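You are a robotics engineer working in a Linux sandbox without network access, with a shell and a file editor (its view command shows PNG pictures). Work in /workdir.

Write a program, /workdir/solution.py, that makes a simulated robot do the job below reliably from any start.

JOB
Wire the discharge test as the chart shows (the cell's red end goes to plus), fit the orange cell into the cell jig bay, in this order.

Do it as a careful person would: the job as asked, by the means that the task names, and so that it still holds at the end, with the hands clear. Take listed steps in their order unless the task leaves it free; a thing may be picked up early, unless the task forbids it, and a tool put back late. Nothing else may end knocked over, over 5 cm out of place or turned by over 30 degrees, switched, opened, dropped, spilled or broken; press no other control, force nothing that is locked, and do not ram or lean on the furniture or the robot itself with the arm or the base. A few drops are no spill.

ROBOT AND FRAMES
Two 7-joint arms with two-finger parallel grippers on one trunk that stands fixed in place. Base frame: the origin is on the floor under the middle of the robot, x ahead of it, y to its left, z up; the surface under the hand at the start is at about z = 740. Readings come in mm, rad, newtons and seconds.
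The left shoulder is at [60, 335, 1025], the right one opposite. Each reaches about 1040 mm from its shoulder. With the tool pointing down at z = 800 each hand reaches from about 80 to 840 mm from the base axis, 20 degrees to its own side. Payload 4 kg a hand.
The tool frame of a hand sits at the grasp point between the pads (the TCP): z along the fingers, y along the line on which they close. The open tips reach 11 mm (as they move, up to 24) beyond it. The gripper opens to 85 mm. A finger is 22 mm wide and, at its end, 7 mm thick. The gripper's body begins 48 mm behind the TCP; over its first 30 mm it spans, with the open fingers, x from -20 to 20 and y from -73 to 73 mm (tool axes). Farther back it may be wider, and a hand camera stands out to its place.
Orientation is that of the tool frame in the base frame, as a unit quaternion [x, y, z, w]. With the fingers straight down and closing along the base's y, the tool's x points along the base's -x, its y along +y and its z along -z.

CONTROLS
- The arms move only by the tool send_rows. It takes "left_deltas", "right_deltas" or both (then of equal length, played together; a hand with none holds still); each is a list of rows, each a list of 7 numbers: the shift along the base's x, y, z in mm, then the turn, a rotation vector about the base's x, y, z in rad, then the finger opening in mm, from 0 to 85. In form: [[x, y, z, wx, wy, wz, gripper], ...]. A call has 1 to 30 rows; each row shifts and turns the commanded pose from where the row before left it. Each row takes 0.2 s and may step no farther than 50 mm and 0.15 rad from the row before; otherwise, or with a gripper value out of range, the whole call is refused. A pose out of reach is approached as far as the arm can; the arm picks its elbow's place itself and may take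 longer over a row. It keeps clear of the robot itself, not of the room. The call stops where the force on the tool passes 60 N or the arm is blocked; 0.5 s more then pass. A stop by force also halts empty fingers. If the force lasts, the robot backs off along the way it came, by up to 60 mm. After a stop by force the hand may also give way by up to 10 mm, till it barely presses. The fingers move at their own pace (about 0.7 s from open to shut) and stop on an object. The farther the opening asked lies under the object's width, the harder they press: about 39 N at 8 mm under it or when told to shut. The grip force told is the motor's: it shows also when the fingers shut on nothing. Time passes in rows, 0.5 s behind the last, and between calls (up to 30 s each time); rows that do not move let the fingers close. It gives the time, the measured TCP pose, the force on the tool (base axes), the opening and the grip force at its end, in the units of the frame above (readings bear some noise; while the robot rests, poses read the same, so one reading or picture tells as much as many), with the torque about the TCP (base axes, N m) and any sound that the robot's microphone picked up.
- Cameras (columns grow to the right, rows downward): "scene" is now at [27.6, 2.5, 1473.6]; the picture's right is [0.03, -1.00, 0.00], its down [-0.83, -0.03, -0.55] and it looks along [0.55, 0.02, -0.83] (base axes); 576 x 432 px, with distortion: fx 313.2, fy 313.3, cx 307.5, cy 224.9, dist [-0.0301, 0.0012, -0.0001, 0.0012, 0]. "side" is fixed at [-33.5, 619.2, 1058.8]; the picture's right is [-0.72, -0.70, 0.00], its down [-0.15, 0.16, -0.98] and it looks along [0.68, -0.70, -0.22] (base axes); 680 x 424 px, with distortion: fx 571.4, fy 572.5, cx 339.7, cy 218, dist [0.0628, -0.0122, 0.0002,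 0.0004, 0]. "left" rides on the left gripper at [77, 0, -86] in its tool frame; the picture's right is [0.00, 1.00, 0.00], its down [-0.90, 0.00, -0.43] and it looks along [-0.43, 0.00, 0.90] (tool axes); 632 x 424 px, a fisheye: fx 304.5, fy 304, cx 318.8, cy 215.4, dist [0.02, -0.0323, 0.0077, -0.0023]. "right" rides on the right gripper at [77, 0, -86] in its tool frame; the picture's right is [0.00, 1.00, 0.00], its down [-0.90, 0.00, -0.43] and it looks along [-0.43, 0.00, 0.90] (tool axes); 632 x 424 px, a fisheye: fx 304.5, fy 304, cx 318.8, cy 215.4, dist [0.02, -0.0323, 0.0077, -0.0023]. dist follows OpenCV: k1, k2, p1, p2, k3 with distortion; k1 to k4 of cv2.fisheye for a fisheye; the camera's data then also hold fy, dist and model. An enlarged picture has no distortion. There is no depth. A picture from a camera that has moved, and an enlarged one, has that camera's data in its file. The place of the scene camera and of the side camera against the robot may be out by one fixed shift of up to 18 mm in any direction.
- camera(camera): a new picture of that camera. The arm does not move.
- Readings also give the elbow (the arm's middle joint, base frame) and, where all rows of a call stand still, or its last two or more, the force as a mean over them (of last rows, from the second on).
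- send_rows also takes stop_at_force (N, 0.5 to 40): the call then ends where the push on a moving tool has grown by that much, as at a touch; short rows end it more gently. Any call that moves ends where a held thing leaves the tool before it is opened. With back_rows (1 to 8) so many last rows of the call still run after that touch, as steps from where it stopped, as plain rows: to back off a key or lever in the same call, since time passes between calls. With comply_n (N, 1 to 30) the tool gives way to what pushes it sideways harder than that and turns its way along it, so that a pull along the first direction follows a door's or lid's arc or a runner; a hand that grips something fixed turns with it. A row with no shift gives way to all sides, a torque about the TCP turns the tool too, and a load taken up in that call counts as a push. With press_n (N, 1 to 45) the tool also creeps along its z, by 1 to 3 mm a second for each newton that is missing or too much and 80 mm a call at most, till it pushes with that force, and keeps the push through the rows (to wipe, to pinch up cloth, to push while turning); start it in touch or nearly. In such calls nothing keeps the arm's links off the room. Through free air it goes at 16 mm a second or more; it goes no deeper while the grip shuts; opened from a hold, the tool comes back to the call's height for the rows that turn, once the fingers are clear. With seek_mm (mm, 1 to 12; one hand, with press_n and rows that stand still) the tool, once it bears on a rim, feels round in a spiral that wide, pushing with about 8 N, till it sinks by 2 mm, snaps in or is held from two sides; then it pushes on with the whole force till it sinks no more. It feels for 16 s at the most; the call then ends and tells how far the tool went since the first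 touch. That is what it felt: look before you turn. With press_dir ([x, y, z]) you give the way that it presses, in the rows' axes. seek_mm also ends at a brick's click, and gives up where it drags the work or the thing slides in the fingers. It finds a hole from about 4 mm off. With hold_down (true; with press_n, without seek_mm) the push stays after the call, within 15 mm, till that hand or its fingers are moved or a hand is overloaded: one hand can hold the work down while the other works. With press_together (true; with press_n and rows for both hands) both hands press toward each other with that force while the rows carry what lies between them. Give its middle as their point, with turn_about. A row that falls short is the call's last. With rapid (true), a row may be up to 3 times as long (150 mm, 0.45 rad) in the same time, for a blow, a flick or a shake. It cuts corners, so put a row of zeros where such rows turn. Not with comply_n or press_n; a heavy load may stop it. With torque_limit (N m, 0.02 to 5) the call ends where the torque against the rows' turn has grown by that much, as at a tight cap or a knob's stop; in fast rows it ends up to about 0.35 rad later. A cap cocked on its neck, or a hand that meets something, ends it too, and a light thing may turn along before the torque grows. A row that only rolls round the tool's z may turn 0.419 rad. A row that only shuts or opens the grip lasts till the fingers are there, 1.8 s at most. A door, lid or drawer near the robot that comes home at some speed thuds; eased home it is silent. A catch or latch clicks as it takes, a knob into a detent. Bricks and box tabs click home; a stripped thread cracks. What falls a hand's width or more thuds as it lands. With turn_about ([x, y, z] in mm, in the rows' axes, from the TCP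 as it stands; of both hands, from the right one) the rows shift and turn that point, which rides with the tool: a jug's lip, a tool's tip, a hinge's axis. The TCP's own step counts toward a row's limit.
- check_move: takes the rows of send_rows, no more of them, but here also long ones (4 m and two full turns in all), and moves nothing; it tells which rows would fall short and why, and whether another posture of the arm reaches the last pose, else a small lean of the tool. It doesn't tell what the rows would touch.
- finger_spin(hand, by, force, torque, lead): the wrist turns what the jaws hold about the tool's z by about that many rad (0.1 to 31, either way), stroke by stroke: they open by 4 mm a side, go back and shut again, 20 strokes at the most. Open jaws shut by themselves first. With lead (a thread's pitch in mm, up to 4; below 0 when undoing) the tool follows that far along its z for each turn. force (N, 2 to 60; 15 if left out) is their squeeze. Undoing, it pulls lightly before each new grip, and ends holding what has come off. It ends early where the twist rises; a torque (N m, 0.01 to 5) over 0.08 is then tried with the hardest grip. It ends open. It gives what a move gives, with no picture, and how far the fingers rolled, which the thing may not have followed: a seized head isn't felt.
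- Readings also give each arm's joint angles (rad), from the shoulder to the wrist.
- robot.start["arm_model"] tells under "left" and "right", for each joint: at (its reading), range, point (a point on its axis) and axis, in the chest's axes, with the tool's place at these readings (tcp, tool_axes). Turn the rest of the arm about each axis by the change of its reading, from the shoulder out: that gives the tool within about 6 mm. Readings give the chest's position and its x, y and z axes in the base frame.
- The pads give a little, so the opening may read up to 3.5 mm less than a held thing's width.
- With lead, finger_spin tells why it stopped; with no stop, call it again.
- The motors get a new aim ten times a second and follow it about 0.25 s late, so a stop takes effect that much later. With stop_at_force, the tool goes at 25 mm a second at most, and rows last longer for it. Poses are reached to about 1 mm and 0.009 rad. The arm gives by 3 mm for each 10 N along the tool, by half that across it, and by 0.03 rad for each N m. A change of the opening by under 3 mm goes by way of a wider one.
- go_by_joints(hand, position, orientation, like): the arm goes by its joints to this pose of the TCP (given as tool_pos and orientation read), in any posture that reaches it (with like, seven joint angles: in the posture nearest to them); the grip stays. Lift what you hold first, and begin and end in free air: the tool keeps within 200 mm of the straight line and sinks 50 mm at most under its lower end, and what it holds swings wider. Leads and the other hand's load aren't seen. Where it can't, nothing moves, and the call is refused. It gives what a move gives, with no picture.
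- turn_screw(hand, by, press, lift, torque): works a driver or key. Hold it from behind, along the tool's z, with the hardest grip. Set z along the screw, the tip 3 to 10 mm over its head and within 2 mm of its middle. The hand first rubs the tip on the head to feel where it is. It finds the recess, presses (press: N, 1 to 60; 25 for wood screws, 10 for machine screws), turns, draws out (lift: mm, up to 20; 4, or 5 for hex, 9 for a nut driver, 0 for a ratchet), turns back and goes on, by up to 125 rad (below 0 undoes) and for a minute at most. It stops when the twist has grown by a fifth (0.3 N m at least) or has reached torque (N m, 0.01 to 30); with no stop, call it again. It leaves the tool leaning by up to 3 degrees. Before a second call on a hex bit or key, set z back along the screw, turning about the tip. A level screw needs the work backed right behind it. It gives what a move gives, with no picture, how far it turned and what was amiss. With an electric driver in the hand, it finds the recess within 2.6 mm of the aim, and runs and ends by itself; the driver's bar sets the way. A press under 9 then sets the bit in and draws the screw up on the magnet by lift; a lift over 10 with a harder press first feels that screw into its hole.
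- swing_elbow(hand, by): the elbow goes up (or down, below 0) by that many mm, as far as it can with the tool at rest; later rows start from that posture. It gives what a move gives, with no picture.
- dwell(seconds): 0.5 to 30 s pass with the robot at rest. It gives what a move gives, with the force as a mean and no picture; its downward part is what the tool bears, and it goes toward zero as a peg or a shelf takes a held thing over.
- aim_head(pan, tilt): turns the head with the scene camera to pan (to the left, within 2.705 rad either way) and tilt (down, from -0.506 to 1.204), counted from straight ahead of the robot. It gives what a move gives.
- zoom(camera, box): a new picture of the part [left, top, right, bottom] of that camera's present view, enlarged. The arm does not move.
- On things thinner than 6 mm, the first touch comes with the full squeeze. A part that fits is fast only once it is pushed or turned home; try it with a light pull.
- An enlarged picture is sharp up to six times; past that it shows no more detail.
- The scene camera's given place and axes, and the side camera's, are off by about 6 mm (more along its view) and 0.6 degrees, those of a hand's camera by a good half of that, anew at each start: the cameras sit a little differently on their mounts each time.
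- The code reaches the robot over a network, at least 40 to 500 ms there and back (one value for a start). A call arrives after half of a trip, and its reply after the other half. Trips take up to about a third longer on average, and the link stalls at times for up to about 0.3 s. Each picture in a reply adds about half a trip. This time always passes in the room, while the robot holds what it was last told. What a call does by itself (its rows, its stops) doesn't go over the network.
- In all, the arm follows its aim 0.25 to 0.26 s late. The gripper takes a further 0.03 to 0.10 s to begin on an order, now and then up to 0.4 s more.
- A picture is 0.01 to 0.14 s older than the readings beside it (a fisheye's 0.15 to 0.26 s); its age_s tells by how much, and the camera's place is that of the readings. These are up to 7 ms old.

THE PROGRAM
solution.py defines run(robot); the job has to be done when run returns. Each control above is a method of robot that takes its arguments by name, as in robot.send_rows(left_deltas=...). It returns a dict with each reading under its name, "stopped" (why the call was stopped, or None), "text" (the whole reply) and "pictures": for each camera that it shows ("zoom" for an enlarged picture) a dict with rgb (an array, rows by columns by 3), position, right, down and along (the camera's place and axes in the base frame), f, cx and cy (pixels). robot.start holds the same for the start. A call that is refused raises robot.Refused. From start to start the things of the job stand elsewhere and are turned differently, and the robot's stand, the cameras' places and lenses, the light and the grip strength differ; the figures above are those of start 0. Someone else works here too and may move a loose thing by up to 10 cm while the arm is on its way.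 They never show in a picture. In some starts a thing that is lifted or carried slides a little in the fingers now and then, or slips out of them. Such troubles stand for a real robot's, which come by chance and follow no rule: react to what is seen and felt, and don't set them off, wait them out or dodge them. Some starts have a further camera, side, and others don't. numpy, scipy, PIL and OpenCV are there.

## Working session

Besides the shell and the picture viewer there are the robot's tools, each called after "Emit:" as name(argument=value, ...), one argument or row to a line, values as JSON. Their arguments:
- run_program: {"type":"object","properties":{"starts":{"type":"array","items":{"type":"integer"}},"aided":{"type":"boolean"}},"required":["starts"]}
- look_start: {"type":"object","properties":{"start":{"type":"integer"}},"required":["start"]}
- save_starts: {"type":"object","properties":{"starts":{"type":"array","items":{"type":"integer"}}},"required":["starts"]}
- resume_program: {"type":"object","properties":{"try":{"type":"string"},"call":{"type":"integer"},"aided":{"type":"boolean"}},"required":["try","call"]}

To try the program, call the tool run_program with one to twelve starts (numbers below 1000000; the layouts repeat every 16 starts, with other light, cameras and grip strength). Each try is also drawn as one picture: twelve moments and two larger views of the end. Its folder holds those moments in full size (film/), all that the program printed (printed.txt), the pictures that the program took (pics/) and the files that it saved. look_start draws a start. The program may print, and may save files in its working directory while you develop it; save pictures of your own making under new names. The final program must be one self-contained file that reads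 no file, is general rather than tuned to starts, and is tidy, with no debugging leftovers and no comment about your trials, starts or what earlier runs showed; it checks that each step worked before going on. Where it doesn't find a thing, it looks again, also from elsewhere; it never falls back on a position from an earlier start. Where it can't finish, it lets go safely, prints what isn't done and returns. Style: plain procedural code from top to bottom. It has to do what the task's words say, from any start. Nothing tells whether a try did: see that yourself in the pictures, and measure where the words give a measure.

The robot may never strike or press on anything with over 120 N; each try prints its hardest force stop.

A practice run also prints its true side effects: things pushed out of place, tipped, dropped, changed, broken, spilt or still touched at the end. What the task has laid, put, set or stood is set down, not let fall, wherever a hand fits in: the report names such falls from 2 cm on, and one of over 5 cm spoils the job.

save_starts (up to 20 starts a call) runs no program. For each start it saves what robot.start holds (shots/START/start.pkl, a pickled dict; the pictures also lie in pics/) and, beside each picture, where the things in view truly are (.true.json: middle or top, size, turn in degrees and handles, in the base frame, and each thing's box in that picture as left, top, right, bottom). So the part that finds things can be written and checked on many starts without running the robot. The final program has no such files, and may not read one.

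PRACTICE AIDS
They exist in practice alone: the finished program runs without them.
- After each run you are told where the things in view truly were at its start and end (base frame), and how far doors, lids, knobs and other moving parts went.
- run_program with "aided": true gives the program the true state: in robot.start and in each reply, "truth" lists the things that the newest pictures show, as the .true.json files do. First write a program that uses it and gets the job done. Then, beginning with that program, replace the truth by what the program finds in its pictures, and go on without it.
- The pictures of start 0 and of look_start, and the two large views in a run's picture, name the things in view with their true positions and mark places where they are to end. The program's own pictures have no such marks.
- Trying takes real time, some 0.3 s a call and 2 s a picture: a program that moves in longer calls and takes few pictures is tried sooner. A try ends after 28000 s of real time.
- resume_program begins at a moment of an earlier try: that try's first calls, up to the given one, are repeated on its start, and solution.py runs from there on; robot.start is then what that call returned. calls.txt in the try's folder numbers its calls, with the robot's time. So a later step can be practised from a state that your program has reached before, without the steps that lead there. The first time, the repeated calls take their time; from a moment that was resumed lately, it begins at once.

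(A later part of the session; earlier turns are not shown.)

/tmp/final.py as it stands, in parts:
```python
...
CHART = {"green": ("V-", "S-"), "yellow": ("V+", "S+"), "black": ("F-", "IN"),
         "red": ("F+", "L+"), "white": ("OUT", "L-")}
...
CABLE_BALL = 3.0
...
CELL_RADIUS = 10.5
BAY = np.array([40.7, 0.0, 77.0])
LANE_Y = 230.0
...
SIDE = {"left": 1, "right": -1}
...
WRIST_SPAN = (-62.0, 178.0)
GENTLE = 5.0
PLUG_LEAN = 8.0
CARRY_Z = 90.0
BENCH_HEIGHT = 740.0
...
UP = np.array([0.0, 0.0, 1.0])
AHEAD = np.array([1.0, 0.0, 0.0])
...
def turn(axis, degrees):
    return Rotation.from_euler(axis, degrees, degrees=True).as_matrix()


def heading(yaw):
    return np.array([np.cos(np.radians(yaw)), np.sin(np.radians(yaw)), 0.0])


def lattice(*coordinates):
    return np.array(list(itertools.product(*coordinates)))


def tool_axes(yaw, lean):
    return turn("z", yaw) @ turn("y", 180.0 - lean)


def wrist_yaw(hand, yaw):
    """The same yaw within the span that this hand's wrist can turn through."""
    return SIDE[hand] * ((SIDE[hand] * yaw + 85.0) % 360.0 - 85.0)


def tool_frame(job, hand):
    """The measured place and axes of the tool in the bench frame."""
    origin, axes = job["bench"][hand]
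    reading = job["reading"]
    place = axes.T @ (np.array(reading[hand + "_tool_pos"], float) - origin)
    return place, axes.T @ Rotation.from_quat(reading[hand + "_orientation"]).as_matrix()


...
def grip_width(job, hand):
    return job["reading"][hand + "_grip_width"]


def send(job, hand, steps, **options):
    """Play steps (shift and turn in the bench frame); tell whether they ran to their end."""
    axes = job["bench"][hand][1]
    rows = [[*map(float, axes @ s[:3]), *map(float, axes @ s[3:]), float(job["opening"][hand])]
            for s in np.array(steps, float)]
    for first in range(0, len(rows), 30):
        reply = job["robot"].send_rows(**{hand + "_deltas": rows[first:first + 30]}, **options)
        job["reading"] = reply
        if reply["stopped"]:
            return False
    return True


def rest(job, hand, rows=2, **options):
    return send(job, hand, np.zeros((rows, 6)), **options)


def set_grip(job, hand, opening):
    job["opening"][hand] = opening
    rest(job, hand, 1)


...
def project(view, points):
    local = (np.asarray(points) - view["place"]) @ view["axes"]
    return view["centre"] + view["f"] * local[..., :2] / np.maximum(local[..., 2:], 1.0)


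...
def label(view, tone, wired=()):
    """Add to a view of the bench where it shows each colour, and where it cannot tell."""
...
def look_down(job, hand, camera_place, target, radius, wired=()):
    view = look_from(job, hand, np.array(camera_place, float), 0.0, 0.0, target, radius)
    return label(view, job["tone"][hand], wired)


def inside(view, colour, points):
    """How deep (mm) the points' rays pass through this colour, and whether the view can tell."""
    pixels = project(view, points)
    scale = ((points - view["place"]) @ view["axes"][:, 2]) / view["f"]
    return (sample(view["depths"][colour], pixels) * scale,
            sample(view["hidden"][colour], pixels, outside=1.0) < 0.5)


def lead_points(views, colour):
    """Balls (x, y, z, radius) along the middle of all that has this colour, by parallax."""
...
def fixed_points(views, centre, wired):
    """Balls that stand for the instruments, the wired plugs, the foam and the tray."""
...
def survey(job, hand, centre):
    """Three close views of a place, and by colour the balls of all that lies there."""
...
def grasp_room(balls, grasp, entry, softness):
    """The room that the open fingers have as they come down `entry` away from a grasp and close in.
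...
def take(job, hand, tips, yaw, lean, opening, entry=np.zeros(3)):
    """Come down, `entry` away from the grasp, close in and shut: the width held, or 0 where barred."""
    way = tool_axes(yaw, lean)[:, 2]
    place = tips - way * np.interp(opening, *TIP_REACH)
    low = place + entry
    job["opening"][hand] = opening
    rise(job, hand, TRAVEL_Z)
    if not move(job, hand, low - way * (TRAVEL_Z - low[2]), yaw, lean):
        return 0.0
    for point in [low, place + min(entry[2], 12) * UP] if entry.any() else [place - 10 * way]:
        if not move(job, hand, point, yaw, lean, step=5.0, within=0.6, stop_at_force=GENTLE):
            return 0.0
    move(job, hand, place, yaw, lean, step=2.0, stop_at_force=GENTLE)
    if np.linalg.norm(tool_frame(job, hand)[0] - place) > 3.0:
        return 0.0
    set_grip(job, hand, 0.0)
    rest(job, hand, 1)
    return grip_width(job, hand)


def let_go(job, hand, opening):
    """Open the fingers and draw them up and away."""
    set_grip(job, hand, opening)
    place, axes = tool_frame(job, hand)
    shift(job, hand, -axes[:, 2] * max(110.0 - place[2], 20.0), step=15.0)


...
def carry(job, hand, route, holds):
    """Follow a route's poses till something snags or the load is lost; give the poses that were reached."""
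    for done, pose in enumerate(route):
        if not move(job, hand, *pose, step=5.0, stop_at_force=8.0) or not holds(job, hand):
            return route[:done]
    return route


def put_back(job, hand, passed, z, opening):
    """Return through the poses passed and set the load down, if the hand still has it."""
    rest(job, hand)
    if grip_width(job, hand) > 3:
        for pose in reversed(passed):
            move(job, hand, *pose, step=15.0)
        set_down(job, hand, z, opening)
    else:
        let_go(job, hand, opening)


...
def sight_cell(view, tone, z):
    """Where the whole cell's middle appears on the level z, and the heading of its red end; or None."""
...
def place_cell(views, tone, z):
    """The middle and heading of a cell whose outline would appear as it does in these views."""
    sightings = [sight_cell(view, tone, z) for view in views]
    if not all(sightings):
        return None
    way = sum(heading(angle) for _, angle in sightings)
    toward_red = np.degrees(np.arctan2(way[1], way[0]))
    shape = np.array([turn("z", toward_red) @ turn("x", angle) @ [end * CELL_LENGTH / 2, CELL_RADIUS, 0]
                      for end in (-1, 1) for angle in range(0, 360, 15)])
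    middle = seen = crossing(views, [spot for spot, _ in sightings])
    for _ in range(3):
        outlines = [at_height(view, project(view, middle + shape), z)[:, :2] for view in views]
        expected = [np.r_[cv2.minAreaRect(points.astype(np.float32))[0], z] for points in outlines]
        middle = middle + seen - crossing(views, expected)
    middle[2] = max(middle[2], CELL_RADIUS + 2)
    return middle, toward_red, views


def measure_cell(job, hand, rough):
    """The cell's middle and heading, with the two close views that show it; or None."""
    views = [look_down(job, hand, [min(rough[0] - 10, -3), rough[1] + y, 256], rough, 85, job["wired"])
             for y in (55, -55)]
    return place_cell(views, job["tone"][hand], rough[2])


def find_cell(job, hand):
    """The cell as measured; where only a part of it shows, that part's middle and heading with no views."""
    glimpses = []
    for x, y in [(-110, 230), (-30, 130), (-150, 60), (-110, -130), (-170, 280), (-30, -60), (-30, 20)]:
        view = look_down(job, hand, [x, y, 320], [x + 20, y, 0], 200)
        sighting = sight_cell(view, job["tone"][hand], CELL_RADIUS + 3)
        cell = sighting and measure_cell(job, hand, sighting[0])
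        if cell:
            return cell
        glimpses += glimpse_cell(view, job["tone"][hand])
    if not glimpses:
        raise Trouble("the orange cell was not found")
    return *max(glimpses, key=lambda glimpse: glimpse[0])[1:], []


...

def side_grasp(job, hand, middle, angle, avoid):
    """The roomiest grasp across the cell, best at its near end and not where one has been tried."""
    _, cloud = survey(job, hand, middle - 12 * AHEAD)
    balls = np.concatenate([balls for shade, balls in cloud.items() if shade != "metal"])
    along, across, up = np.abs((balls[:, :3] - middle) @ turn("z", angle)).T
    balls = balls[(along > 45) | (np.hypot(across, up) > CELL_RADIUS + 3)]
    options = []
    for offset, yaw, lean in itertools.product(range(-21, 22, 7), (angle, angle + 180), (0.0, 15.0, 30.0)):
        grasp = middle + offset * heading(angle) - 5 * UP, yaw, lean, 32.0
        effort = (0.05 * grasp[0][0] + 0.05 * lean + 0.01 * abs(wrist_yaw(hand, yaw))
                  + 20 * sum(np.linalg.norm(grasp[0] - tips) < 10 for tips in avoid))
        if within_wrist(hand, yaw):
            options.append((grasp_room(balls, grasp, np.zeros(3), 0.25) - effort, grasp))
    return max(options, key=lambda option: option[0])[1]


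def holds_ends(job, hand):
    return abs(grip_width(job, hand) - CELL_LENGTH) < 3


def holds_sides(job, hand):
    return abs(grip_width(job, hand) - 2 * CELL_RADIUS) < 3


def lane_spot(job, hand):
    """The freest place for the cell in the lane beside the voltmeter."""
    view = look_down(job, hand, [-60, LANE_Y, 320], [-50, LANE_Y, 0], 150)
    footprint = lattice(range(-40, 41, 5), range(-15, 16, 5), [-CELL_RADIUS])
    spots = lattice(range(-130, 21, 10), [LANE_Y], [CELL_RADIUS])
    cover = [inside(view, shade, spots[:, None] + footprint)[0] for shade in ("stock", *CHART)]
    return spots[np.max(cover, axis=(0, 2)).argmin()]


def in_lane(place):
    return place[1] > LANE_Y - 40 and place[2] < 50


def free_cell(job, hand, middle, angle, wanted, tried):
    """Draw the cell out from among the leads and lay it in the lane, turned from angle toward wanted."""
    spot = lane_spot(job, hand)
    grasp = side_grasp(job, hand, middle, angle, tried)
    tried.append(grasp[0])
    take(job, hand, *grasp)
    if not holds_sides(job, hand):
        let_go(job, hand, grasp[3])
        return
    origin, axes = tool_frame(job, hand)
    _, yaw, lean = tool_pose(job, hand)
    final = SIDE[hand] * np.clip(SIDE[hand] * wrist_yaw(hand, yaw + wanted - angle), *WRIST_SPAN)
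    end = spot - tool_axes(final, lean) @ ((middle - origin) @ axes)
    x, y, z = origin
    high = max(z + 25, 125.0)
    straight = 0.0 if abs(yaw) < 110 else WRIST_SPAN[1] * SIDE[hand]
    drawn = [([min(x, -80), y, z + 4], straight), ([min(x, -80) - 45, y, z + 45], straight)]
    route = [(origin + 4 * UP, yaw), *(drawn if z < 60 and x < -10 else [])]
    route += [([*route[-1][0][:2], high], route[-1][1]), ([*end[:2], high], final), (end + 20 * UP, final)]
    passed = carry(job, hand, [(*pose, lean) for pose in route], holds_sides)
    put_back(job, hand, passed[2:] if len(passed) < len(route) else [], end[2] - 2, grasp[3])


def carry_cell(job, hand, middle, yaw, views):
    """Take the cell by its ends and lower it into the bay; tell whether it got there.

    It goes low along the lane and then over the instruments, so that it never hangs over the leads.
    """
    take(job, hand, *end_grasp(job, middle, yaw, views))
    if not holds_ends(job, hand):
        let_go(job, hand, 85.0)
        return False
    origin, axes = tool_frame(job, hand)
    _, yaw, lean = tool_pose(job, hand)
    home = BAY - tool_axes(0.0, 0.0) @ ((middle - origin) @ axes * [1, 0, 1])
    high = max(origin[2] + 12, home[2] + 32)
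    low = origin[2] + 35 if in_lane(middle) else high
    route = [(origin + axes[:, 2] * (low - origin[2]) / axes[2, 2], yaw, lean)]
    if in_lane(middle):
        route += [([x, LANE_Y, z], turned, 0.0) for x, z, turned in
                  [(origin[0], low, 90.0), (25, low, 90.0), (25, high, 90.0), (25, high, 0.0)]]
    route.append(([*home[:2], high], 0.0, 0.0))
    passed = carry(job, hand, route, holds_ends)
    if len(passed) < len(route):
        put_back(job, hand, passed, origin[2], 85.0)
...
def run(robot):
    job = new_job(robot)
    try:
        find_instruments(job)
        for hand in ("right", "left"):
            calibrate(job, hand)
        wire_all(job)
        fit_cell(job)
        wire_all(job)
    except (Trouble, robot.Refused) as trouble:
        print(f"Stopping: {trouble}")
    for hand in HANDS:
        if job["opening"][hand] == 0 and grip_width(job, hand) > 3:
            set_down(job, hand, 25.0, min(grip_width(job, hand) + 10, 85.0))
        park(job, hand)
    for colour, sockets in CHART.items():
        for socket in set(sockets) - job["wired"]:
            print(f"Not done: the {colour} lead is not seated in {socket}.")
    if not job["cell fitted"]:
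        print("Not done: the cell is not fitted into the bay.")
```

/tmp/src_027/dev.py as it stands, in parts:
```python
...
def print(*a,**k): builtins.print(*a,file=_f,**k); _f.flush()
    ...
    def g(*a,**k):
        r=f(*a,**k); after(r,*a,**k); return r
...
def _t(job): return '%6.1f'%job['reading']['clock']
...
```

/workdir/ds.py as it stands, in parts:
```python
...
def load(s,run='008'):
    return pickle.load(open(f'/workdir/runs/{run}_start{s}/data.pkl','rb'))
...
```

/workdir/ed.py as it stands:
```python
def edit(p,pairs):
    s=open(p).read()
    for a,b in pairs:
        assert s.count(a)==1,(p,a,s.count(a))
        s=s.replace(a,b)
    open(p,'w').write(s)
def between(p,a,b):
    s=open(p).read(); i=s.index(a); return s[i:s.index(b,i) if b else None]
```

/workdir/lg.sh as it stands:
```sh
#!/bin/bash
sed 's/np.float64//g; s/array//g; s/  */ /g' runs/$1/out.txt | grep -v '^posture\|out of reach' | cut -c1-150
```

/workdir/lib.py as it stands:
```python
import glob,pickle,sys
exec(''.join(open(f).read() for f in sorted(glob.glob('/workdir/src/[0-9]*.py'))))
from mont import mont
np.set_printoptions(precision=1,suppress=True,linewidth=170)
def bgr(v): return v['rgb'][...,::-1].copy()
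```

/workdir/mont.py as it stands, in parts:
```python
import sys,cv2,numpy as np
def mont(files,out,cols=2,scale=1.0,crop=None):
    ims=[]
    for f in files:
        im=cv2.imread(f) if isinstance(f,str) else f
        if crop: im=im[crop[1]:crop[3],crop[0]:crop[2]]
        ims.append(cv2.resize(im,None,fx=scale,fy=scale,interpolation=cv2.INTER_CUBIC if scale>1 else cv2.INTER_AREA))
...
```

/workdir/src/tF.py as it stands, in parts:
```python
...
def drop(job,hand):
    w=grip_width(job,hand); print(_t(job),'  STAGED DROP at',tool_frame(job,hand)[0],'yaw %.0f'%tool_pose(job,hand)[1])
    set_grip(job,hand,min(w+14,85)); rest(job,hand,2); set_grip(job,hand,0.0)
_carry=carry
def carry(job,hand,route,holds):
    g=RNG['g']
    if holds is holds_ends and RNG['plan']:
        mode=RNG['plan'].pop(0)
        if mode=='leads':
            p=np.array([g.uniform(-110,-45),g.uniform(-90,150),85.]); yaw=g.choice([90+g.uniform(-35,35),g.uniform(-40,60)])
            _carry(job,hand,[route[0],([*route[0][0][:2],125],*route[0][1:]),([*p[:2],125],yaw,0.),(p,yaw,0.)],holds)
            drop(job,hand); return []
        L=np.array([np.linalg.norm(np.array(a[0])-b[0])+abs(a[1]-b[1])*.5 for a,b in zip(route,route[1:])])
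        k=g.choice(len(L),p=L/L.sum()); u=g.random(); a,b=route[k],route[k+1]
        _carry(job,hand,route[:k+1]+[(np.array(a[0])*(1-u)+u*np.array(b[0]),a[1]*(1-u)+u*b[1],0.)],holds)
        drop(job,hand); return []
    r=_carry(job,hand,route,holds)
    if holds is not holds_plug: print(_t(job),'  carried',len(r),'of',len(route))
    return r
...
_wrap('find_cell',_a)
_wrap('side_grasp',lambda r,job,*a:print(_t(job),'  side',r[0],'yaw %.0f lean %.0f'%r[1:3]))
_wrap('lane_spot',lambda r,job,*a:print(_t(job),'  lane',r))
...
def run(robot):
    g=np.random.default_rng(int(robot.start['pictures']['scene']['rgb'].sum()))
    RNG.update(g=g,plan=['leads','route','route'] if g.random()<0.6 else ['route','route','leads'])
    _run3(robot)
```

```bash
cd /workdir; for s in 2005 2016 4008 4017; do d=runs/034_start$s; echo "== $d"; sed -n '/plus/,$p' $d/out.txt | grep -vE "gaps|lane|reseat|pushed|plug|ends|pinch|spot|move_end|took 1[12]\.|posture|out of reach" | sed -E 's/np.float64//g; s/ +/ /g; s/\(1 is at.*//' | cut -c1-130 | awk '/STAGED/{n++} n>=2 || /force/' | head -36; done
```

```text
== runs/034_start2005
1265.5 STAGED DROP at [ 6.3 230.7 61.6] yaw 90
1273.3 carried False
1282.2 cell (array([ 8.8, 231. , 12.5]), (179.8952746503055))
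1282.2 found [ 8.8 231. 12.5] 180 whole truth [([9.0, 231.0, 10.0], -180, 90)]
1297.9 took 70.2 [ 0.7 0. -14.1]
1315.2 STAGED DROP at [ 33.1 85.4 122.8] yaw -0
 move short 1320.7 [36.9 98.8 26.4] [ 37.5 100.5 140. ] [-2.0, 3.4, 10.0] 0.2
1323.8 carried False
1332.0 cell None
1339.0 cell None
1355.1 cell None
trouble the orange cell was not found [([36.0, 78.0, 91.0], 96, 60)]
Stopping: the orange cell was not found
Not done: the cell is not fitted into the bay.
== runs/034_start2016
1750.3 STAGED DROP at [ 34. 124.4 122.2] yaw -0
 * 1755.1 left [ 35.7 121.3 134.1] ['stopped in row 1 (left hand): the held thing left the tool; the commanded pose is now the mea
1760.2 carried False
1771.5 cell None
1781.2 cell None
1803.4 cell None
trouble the orange cell was not found [([35.0, 100.0, 99.0], -90, 90)]
Stopping: the orange cell was not found
Not done: the cell is not fitted into the bay.
== runs/034_start4008
1023.3 STAGED DROP at [-55.9 228.9 62.3] yaw 90
1032.9 carried False
1044.2 cell (array([-85.3, 88.3, 12.5]), (165.2128028869629))
1044.2 found [-85.3 88.3 12.5] 165 whole truth [([-84.0, 88.0, 10.0], 168, 90)]
1057.8 side [-92. 90.1 7.5] yaw 345 lean 0
1078.0 took 21.1 [-0.2 -0.4 -0.8]
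 move short 1082.6 [-137.2 89.7 76.2] [-98.8 87.3 47.5] [3.0, -0.5, -1.2] 20.7
1082.6 carried 2 of 6
 move short 1086.1 [-98.8 87.3 27.2] [-97.3 86.5 30.9] [2.5, -1.2, 1.6] 20.6
1120.2 cell (array([-90.1, 104. , 18.6]), (-178.9851145744324))
1120.2 found [-90.1 104. 18.6] -179 whole truth [([-88.0, 103.0, 10.0], 0, 90)]
1133.4 side [-111.1 103.6 13.6] yaw 1 lean 0
1146.8 took 17.5 [ 1. 0.2 -0.8]
1180.7 cell (array([-89.7, 105.3, 17.9]), (-178.63624864816666))
1180.7 found [-89.7 105.3 17.9] -179 whole truth [([-88.0, 104.0, 9.0], 1, 90)]
 * 1196.1 left [-89.4 104.3 37.1] ['stopped in row 1 (left hand): the force on the tool passed its limit at 60 N (the readings are
1197.8 took 2.4 [ 1. -2.5 -2.5]
1202.2 carried False
1213.7 cell None
1222.2 cell (array([-50.8, 96.2, 12.5]), (178.35812759399414))
1222.2 found [-50.8 96.2 12.5] 178 whole truth [([-50.0, 97.0, 9.0], -2, 90)]
1235.5 side [-57.8 96.4 7.5] yaw 358 lean 0
 move short 1243.3 [-57.8 96.4 41. ] [-57. 95.4 50.8] [0.0, -0.1, 3.7] 32.3
1243.3 took 0.0 [ 1. -0.8 18.8]
1277.4 cell (array([-50.7, 96.7, 12.5]), (178.78081512451172))
1277.4 found [-50.7 96.7 12.5] 179 whole truth [([-50.0, 97.0, 9.0], -2, 90)]
 move short 1287.0 [-50.8 92.3 38.3] [-51.5 84.4 71.6] [-0.6, -0.1, 0.4] 85.3
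1287.0 took 0.0 [-0.8 -7.2 29.9]
1289.6 carried False
1300.9 cell (array([-43.8, 100.1, 12.5]), (179.06845384091142))
1300.9 found [-43.8 100.1 12.5] 179 whole truth [([-50.0, 97.0, 9.0], -2, 90)]
1314.1 side [-43.8 100.1 7.5] yaw 359 lean 0
 move short 1321.7 [-43.8 100.1 40.9] [-43.2 99.2 54.1] [-1.3, 0.0, 3.2] 31.9
1321.7 took 0.0 [ 0.6 -0.7 22.1]
1354.8 cell (array([-50.7, 96.6, 12.5]), (178.70883560180664))
1354.8 found [-50.7 96.6 12.5] 179 whole truth [([-50.0, 97.0, 9.0], -2, 90)]
== runs/034_start4017
 * 885.3 left [-145.6 -178.3 97.5] ['heard: pop', 'stopped in row 2 (left hand): the force on the tool passed its limit at 64 N (t
```

```bash
cd /workdir; python3 - <<'E'
from ed import *
edit('src/10_head.py',[('''PLUG_LEAN = 8.0
''','''CLOSING = 28.0
PLUG_LEAN = 8.0
''')])
edit('src/20_motion.py',[('''def send(job, hand, steps''','''def loaded(job, hand):
    return grip_width(job, hand) > job["opening"][hand] + 3


def send(job, hand, steps''')])
edit('src/70_wiring.py',[('''    set_grip(job, hand, 0.0)
    rest(job, hand, 1)
''','''    set_grip(job, hand, max(opening - CLOSING, 0.0))
    rest(job, hand, 1)
'''),('''    rest(job, hand)
    if grip_width(job, hand) > 3:
''','''    rest(job, hand)
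    if loaded(job, hand):
''')])
edit('src/90_run.py',[('''        if job["opening"][hand] == 0 and grip_width(job, hand) > 3:
''','''        if loaded(job, hand):
''')])
p='src/80_cell.py'
edit(p,[('''    middle[2] = max(middle[2], CELL_RADIUS + 2)
''','''    if middle[2] < 2 * CELL_RADIUS:
        middle[2] = CELL_RADIUS + 2
'''),
('''        sighting = sight_cell(view, job["tone"][hand], CELL_RADIUS + 3)
        cell = sighting and measure_cell(job, hand, sighting[0])
        if cell:
            return cell
''','''        for z in (CELL_RADIUS + 3, BAY[2] + 12):
            sighting = sight_cell(view, job["tone"][hand], z)
            cell = sighting and measure_cell(job, hand, sighting[0])
            if cell:
                return cell
'''),
(between(p,'def side_grasp(','def holds_ends('),'''def side_grasp(job, hand, middle, angle, tried):
    """The roomiest new grasp across the cell, and the shift that takes it out from under the leads."""
    _, cloud = survey(job, hand, middle - 12 * AHEAD)
    balls = np.concatenate([balls for shade, balls in cloud.items() if shade != "metal"])
    along, across, up = ((balls[:, :3] - middle) @ turn("z", angle)).T
    own = (np.abs(along) < 45) & (np.hypot(across, up) < CELL_RADIUS + 4 * (balls[:, 3] > CABLE_BALL))
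    near = balls[~own & (np.hypot(along, across) < 150)]
    yaw = SIDE[hand] * ((SIDE[hand] * angle - WRIST_SPAN[0]) % 180 + WRIST_SPAN[0])
    options = []
    for offset, slide, aside in itertools.product(range(-24, 25, 8), range(-50, 51, 10), range(-24, 25, 12)):
        grasp = middle + offset * heading(angle) - 6 * UP, yaw, 0.0, 32.0
        by = turn("z", angle) @ [slide, aside, 4.0]
        over = ~own & (np.abs(along - slide) < 40) & (np.abs(across - aside) < CELL_RADIUS + 2) & (up > 0)
        effort = (0.03 * np.linalg.norm(by) + 0.02 * abs(offset) + min(over.sum() / 2, 6)
                  + 10 * sum(np.linalg.norm(grasp[0] - tips) < 10 for tips in tried))
        room = min(grasp_room(near, grasp, entry, 0.25) for entry in (0 * by, by))
        options.append((room - effort, grasp, by))
    return max(options, key=lambda option: option[0])[1:]


'''),
(between(p,'def lane_spot(','def in_lane('),'''def lane_spot(job, hand):
    """The freest place for the cell in the lane, short of the voltmeter."""
    view = look_down(job, hand, [-90, LANE_Y, 320], [-90, LANE_Y, 0], 130)
    footprint = lattice(range(-40, 41, 5), range(-12, 13, 4), [-CELL_RADIUS])
    spots = lattice(range(-140, -49, 10), LANE_Y + np.arange(-30, 26, 5), [CELL_RADIUS])
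    cover = [inside(view, shade, spots[:, None] + footprint)[0] for shade in ("stock", *CHART)]
    return spots[np.max(cover, axis=(0, 2)).argmin()]


'''),
(between(p,'''    grasp = side_grasp(job''','def carry_cell('),'''    grasp, leaving = side_grasp(job, hand, middle, angle, tried)
    tried.append(grasp[0])
    take(job, hand, *grasp)
    if not holds_sides(job, hand):
        let_go(job, hand, grasp[3])
        return
    origin, axes = tool_frame(job, hand)
    yaw = grasp[1]
    final = SIDE[hand] * np.clip(SIDE[hand] * wrist_yaw(hand, yaw + wanted - angle), *WRIST_SPAN)
    end = spot - tool_axes(final, 0.0) @ ((middle - origin) @ axes)
    free = origin + leaving
    high = max(origin[2] + 25, 125.0)
    route = [(free, yaw), ([*free[:2], high], yaw), ([*end[:2], high], final), (end + 20 * UP, final)]
    passed = carry(job, hand, route, holds_sides)
    put_back(job, hand, passed if len(passed) < len(route) else [], end[2] - 3, grasp[3])


'''),
('''origin[2] + 35 if in_lane''','''origin[2] + 20 if in_lane'''),
])
E
python3 - <<'E'
from ed import *
edit('/workdir/src/tF.py',[("""    set_grip(job,hand,min(w+14,85)); rest(job,hand,2); set_grip(job,hand,0.0)""","""    o=job['opening'][hand]; set_grip(job,hand,min(w+8,85)); rest(job,hand,1); set_grip(job,hand,o)"""),
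("""print(_t(job),'  side',r[0],'yaw %.0f lean %.0f'%r[1:3])""","""print(_t(job),'  side',r[0][0],'yaw %.0f'%r[0][1],'by',r[1])"""),
("""p=np.array([g.uniform(-110,-45),g.uniform(-90,150),85.]); yaw=g.choice([90+g.uniform(-35,35),g.uniform(-40,60)])""","""p=np.array([g.uniform(-120,-70),g.uniform(40,170),70.]); yaw=90+g.uniform(-40,40)"""),
("""['leads','route','route'] if g.random()<0.6 else ['route','route','leads']""","""['route','route','route','leads']"""),
])
E
cat src/[0-9]*.py > /tmp/final.py && python3 chk.py /tmp/final.py | grep -v "unused local"; ./mk.sh src/tF.py; sed -n '/^def free_cell/,/^def press_cell/p' src/80_cell.py; grep -n "ends\|found\|lost" <(python3 -c "
import pickle
D=pickle.load(open('runs/034_start4008/data.pkl','rb'));print([(d[0],d[1]) for d in D if d[0] in('survey','lost')])")| head -3
```

```text
unused globals set()
long lines []
def free_cell(job, hand, middle, angle, wanted, tried):
    """Draw the cell out from among the leads and lay it in the lane, turned from angle toward wanted."""
    spot = lane_spot(job, hand)
    grasp, leaving = side_grasp(job, hand, middle, angle, tried)
    tried.append(grasp[0])
    take(job, hand, *grasp)
    if not holds_sides(job, hand):
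        let_go(job, hand, grasp[3])
        return
    origin, axes = tool_frame(job, hand)
    yaw = grasp[1]
    final = SIDE[hand] * np.clip(SIDE[hand] * wrist_yaw(hand, yaw + wanted - angle), *WRIST_SPAN)
    end = spot - tool_axes(final, 0.0) @ ((middle - origin) @ axes)
    free = origin + leaving
    high = max(origin[2] + 25, 125.0)
    route = [(free, yaw), ([*free[:2], high], yaw), ([*end[:2], high], final), (end + 20 * UP, final)]
    passed = carry(job, hand, route, holds_sides)
    put_back(job, hand, passed if len(passed) < len(route) else [], end[2] - 3, grasp[3])


def carry_cell(job, hand, middle, yaw, views):
    """Take the cell by its ends and lower it into the bay; tell whether it got there.

    It goes low along the lane and then over the instruments, so that it never hangs over the leads.
    """
    take(job, hand, *end_grasp(job, middle, yaw, views))
    if not holds_ends(job, hand):
        let_go(job, hand, 85.0)
        return False
    origin, axes = tool_frame(job, hand)
    _, yaw, lean = tool_pose(job, hand)
    home = BAY - tool_axes(0.0, 0.0) @ ((middle - origin) @ axes * [1, 0, 1])
    high = max(origin[2] + 12, home[2] + 32)
    low = origin[2] + 20 if in_lane(middle) else high
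    route = [(origin + axes[:, 2] * (low - origin[2]) / axes[2, 2], yaw, lean)]
    if in_lane(middle):
        route += [([x, LANE_Y, z], turned, 0.0) for x, z, turned in
                  [(origin[0], low, 90.0), (25, low, 90.0), (25, high, 90.0), (25, high, 0.0)]]
    route.append(([*home[:2], high], 0.0, 0.0))
    passed = carry(job, hand, route, holds_ends)
    if len(passed) < len(route):
        put_back(job, hand, passed, origin[2], 85.0)
        return False
    move(job, hand, home + 16 * UP, 0.0, 0.0, step=4.0, within=0.4, stop_at_force=GENTLE)
    move(job, hand, home - UP, 0.0, 0.0, step=2.0, stop_at_force=GENTLE)
    if holds_ends(job, hand) and tool_frame(job, hand)[0][2] > home[2] + 4:
        press(job, hand, -UP, 8, rows=3, seek_mm=5)
    let_go(job, hand, 80.0)
    return True


def press_cell(job, hand):
1:[('survey', 806.0), ('survey', 917.6), ('survey', 1057.8), ('survey', 1133.4), ('survey', 1235.5), ('survey', 1314.1), ('lost', 1354.8), ('survey', 1381.1), ('survey', 1463.3), ('survey', 1544.5), ('survey', 1597.4), ('survey', 1775.5), ('survey', 1837.8)]
```

```bash
cd /workdir; cat > w6.py <<'E'
import lib,re,time
from lib import *
ims=[]
for s in ('2005','3003','4008','1010'):
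    D=pickle.load(open(f'runs/034_start{s}/data.pkl','rb')); L=open(f'runs/034_start{s}/out.txt').read()
    F=[(float(m[0]),np.array(m[1].split(),float),float(m[2])) for m in re.findall(r'([\d.]+) found \[([^\]]*)\] (-?\d+)',L)]
    n=0
    for d in D:
        if d[0]!='survey' or f'{d[1]:.1f}   side' not in L: continue
        t,mid,ang=[f for f in F if f[0]<d[1]][-1]; mid[2]=12.5
        def survey(job,hand,centre):
            vs=[label(dict(v),d[5],d[6]) for v in d[4]]; cl={c:lead_points(vs,c) for c in (*CHART,'metal')}; cl['fixed']=fixed_points(vs,centre,d[6]); survey.v=vs; return vs,cl
        lib.survey=survey; t0=time.time()
        g,by=lib.side_grasp(None,'left',mid,ang,[]); v=survey.v[0]; im=bgr(v)
        for sh,col in((0*by,(0,0,255)),(by,(255,0,255))):
            for sd in(-1,1):
                P=g[0]+sh+np.array([[a,sd*b,0] for a,b in[(-11,16),(11,16),(11,23),(-11,23)]])@turn('z',g[1]).T
                cv2.polylines(im,[project(v,P).astype(np.int32)],True,col,2)
        P=mid+by+np.array([[a,b,0] for a,b in[(-35,-10),(35,-10),(35,10),(-35,10)]])@turn('z',ang).T
        cv2.polylines(im,[project(v,P).astype(np.int32)],True,(255,255,255),1)
        ims.append(cv2.resize(im,(330,330))); print(s,d[1],g[0],by,round(time.time()-t0,1)); n+=1
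        if n>=3: break
mont(ims,'v/m.png',4)
E
python3 w6.py
```

```text
2005 666.8 [-69.5 -19.9   6.5] [-1.3 11.9  4. ] 0.9
2005 834.5 [-101.9  -33.     6.5] [-0.4 24.   4. ] 0.8
2005 972.8 [-105.   -34.6    6.5] [-0. 24.  4.] 0.7
3003 711.4 [-118.4  100.2    6.5] [-38.2   3.8   4. ] 0.8
3003 835.9 [-122.8  104.1    6.5] [-0.4 24.   4. ] 0.7
3003 885.3 [-107.   103.9    6.5] [-0.4 24.   4. ] 0.8
4008 806.0 [-117.6  -59.7    6.5] [-30.3  -7.7   4. ] 0.7
4008 917.6 [-167.4  -62.5    6.5] [ 0. 24.  4.] 0.6
4008 1057.8 [-69.8  84.2   6.5] [41.7  1.2  4. ] 0.8
1010 753.1 [-117.   -64.7    6.5] [51.6 20.5  4. ] 0.8
1010 859.1 [-158.   -69.6    6.5] [0. 0. 4.] 0.7
1010 968.5 [-195.7  -67.2    6.5] [  0. -12.   4.] 0.6
```

View /workdir/v/m.png

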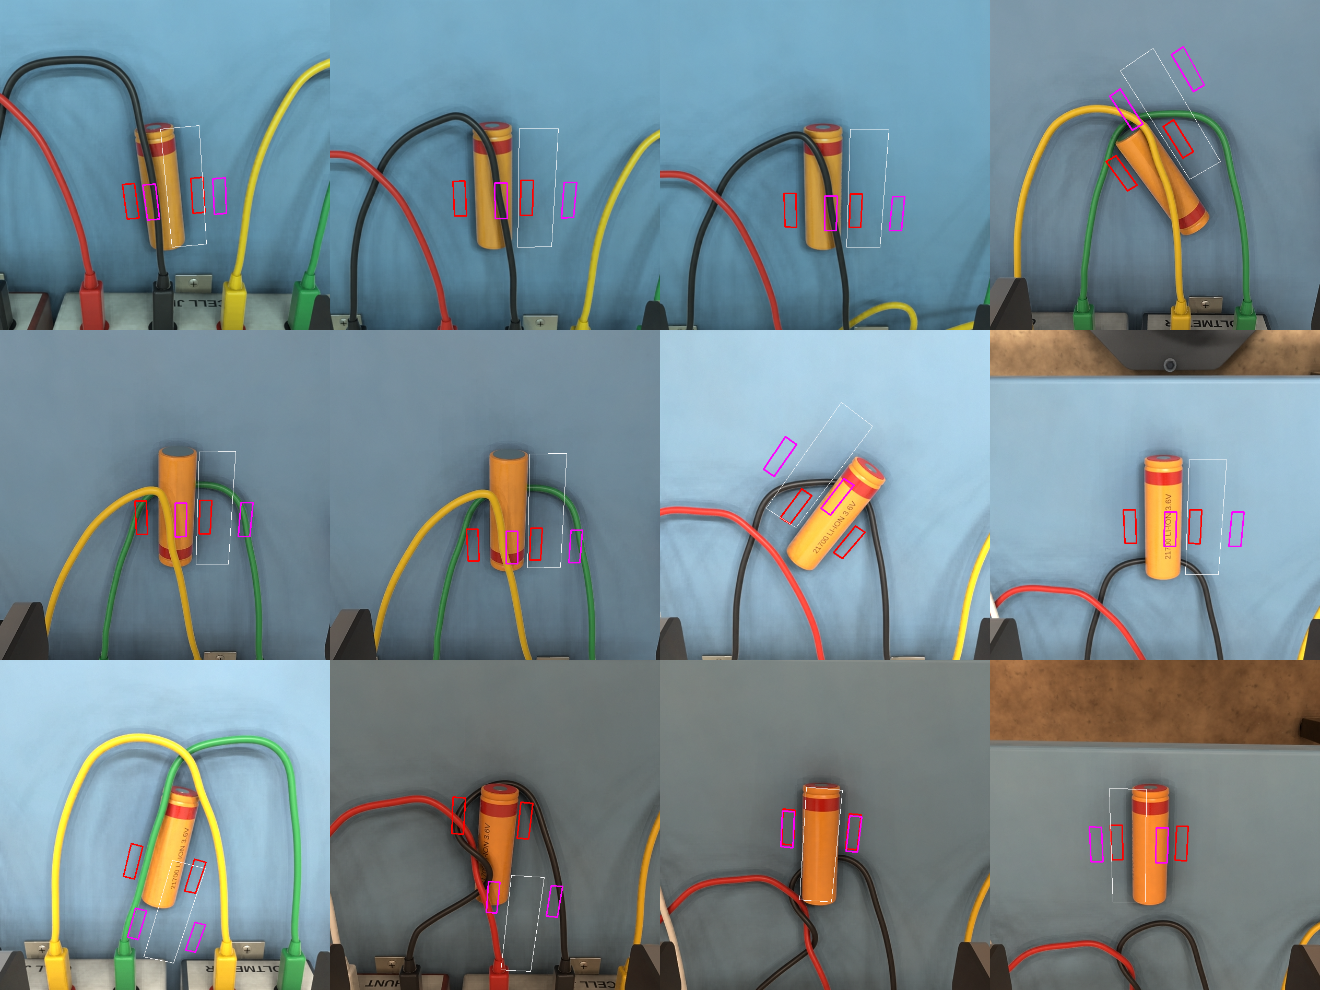

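```bash
cd /workdir; cat > w7.py <<'E'
import lib,re,time
from lib import *
for s,tt in (('1010',968.5),('4008',917.6),('4008',806.0),('2005',834.5)):
    D=pickle.load(open(f'runs/034_start{s}/data.pkl','rb')); L=open(f'runs/034_start{s}/out.txt').read()
    F=[(float(m[0]),np.array(m[1].split(),float),float(m[2])) for m in re.findall(r'([\d.]+) found \[([^\]]*)\] (-?\d+)',L)]
    for d in D:
        if d[0]!='survey' or abs(d[1]-tt)>.01: continue
        t,mid,ang=[f for f in F if f[0]<d[1]][-1]; mid[2]=12.5
        vs=[label(dict(v),d[5],d[6]) for v in d[4]]
        for c in CHART:
            b=lead_points(vs,c); l=(b[:,:3]-mid)@turn('z',ang); m=(abs(l[:,0])<42)&(abs(l[:,1])<13)&(l[:,2]>0)
            if m.any(): print(s,tt,c,m.sum(),np.percentile(np.c_[l[m],b[m,3]],[5,50,95],axis=0).T.round(0).tolist())
E
python3 w7.py
```

```text
1010 968.5 red 83 [[25.0, 25.0, 26.0], [-6.0, 0.0, 7.0], [2.0, 8.0, 10.0], [2.0, 3.0, 4.0]]
4008 917.6 yellow 419 [[-27.0, 5.0, 32.0], [-6.0, 1.0, 3.0], [4.0, 9.0, 12.0], [1.0, 3.0, 5.0]]
4008 917.6 red 86 [[25.0, 26.0, 26.0], [-7.0, -0.0, 6.0], [2.0, 8.0, 9.0], [2.0, 3.0, 4.0]]
4008 806.0 yellow 248 [[-25.0, 1.0, 33.0], [-0.0, 3.0, 5.0], [4.0, 9.0, 15.0], [1.0, 3.0, 5.0]]
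4008 806.0 red 182 [[-41.0, -35.0, 27.0], [-5.0, 3.0, 11.0], [6.0, 12.0, 15.0], [2.0, 2.0, 4.0]]
2005 834.5 black 459 [[-35.0, -0.0, 35.0], [-10.0, -3.0, 6.0], [8.0, 15.0, 20.0], [1.0, 1.0, 2.0]]
2005 834.5 red 73 [[26.0, 26.0, 28.0], [-6.0, -1.0, 7.0], [2.0, 8.0, 9.0], [1.0, 3.0, 4.0]]
```

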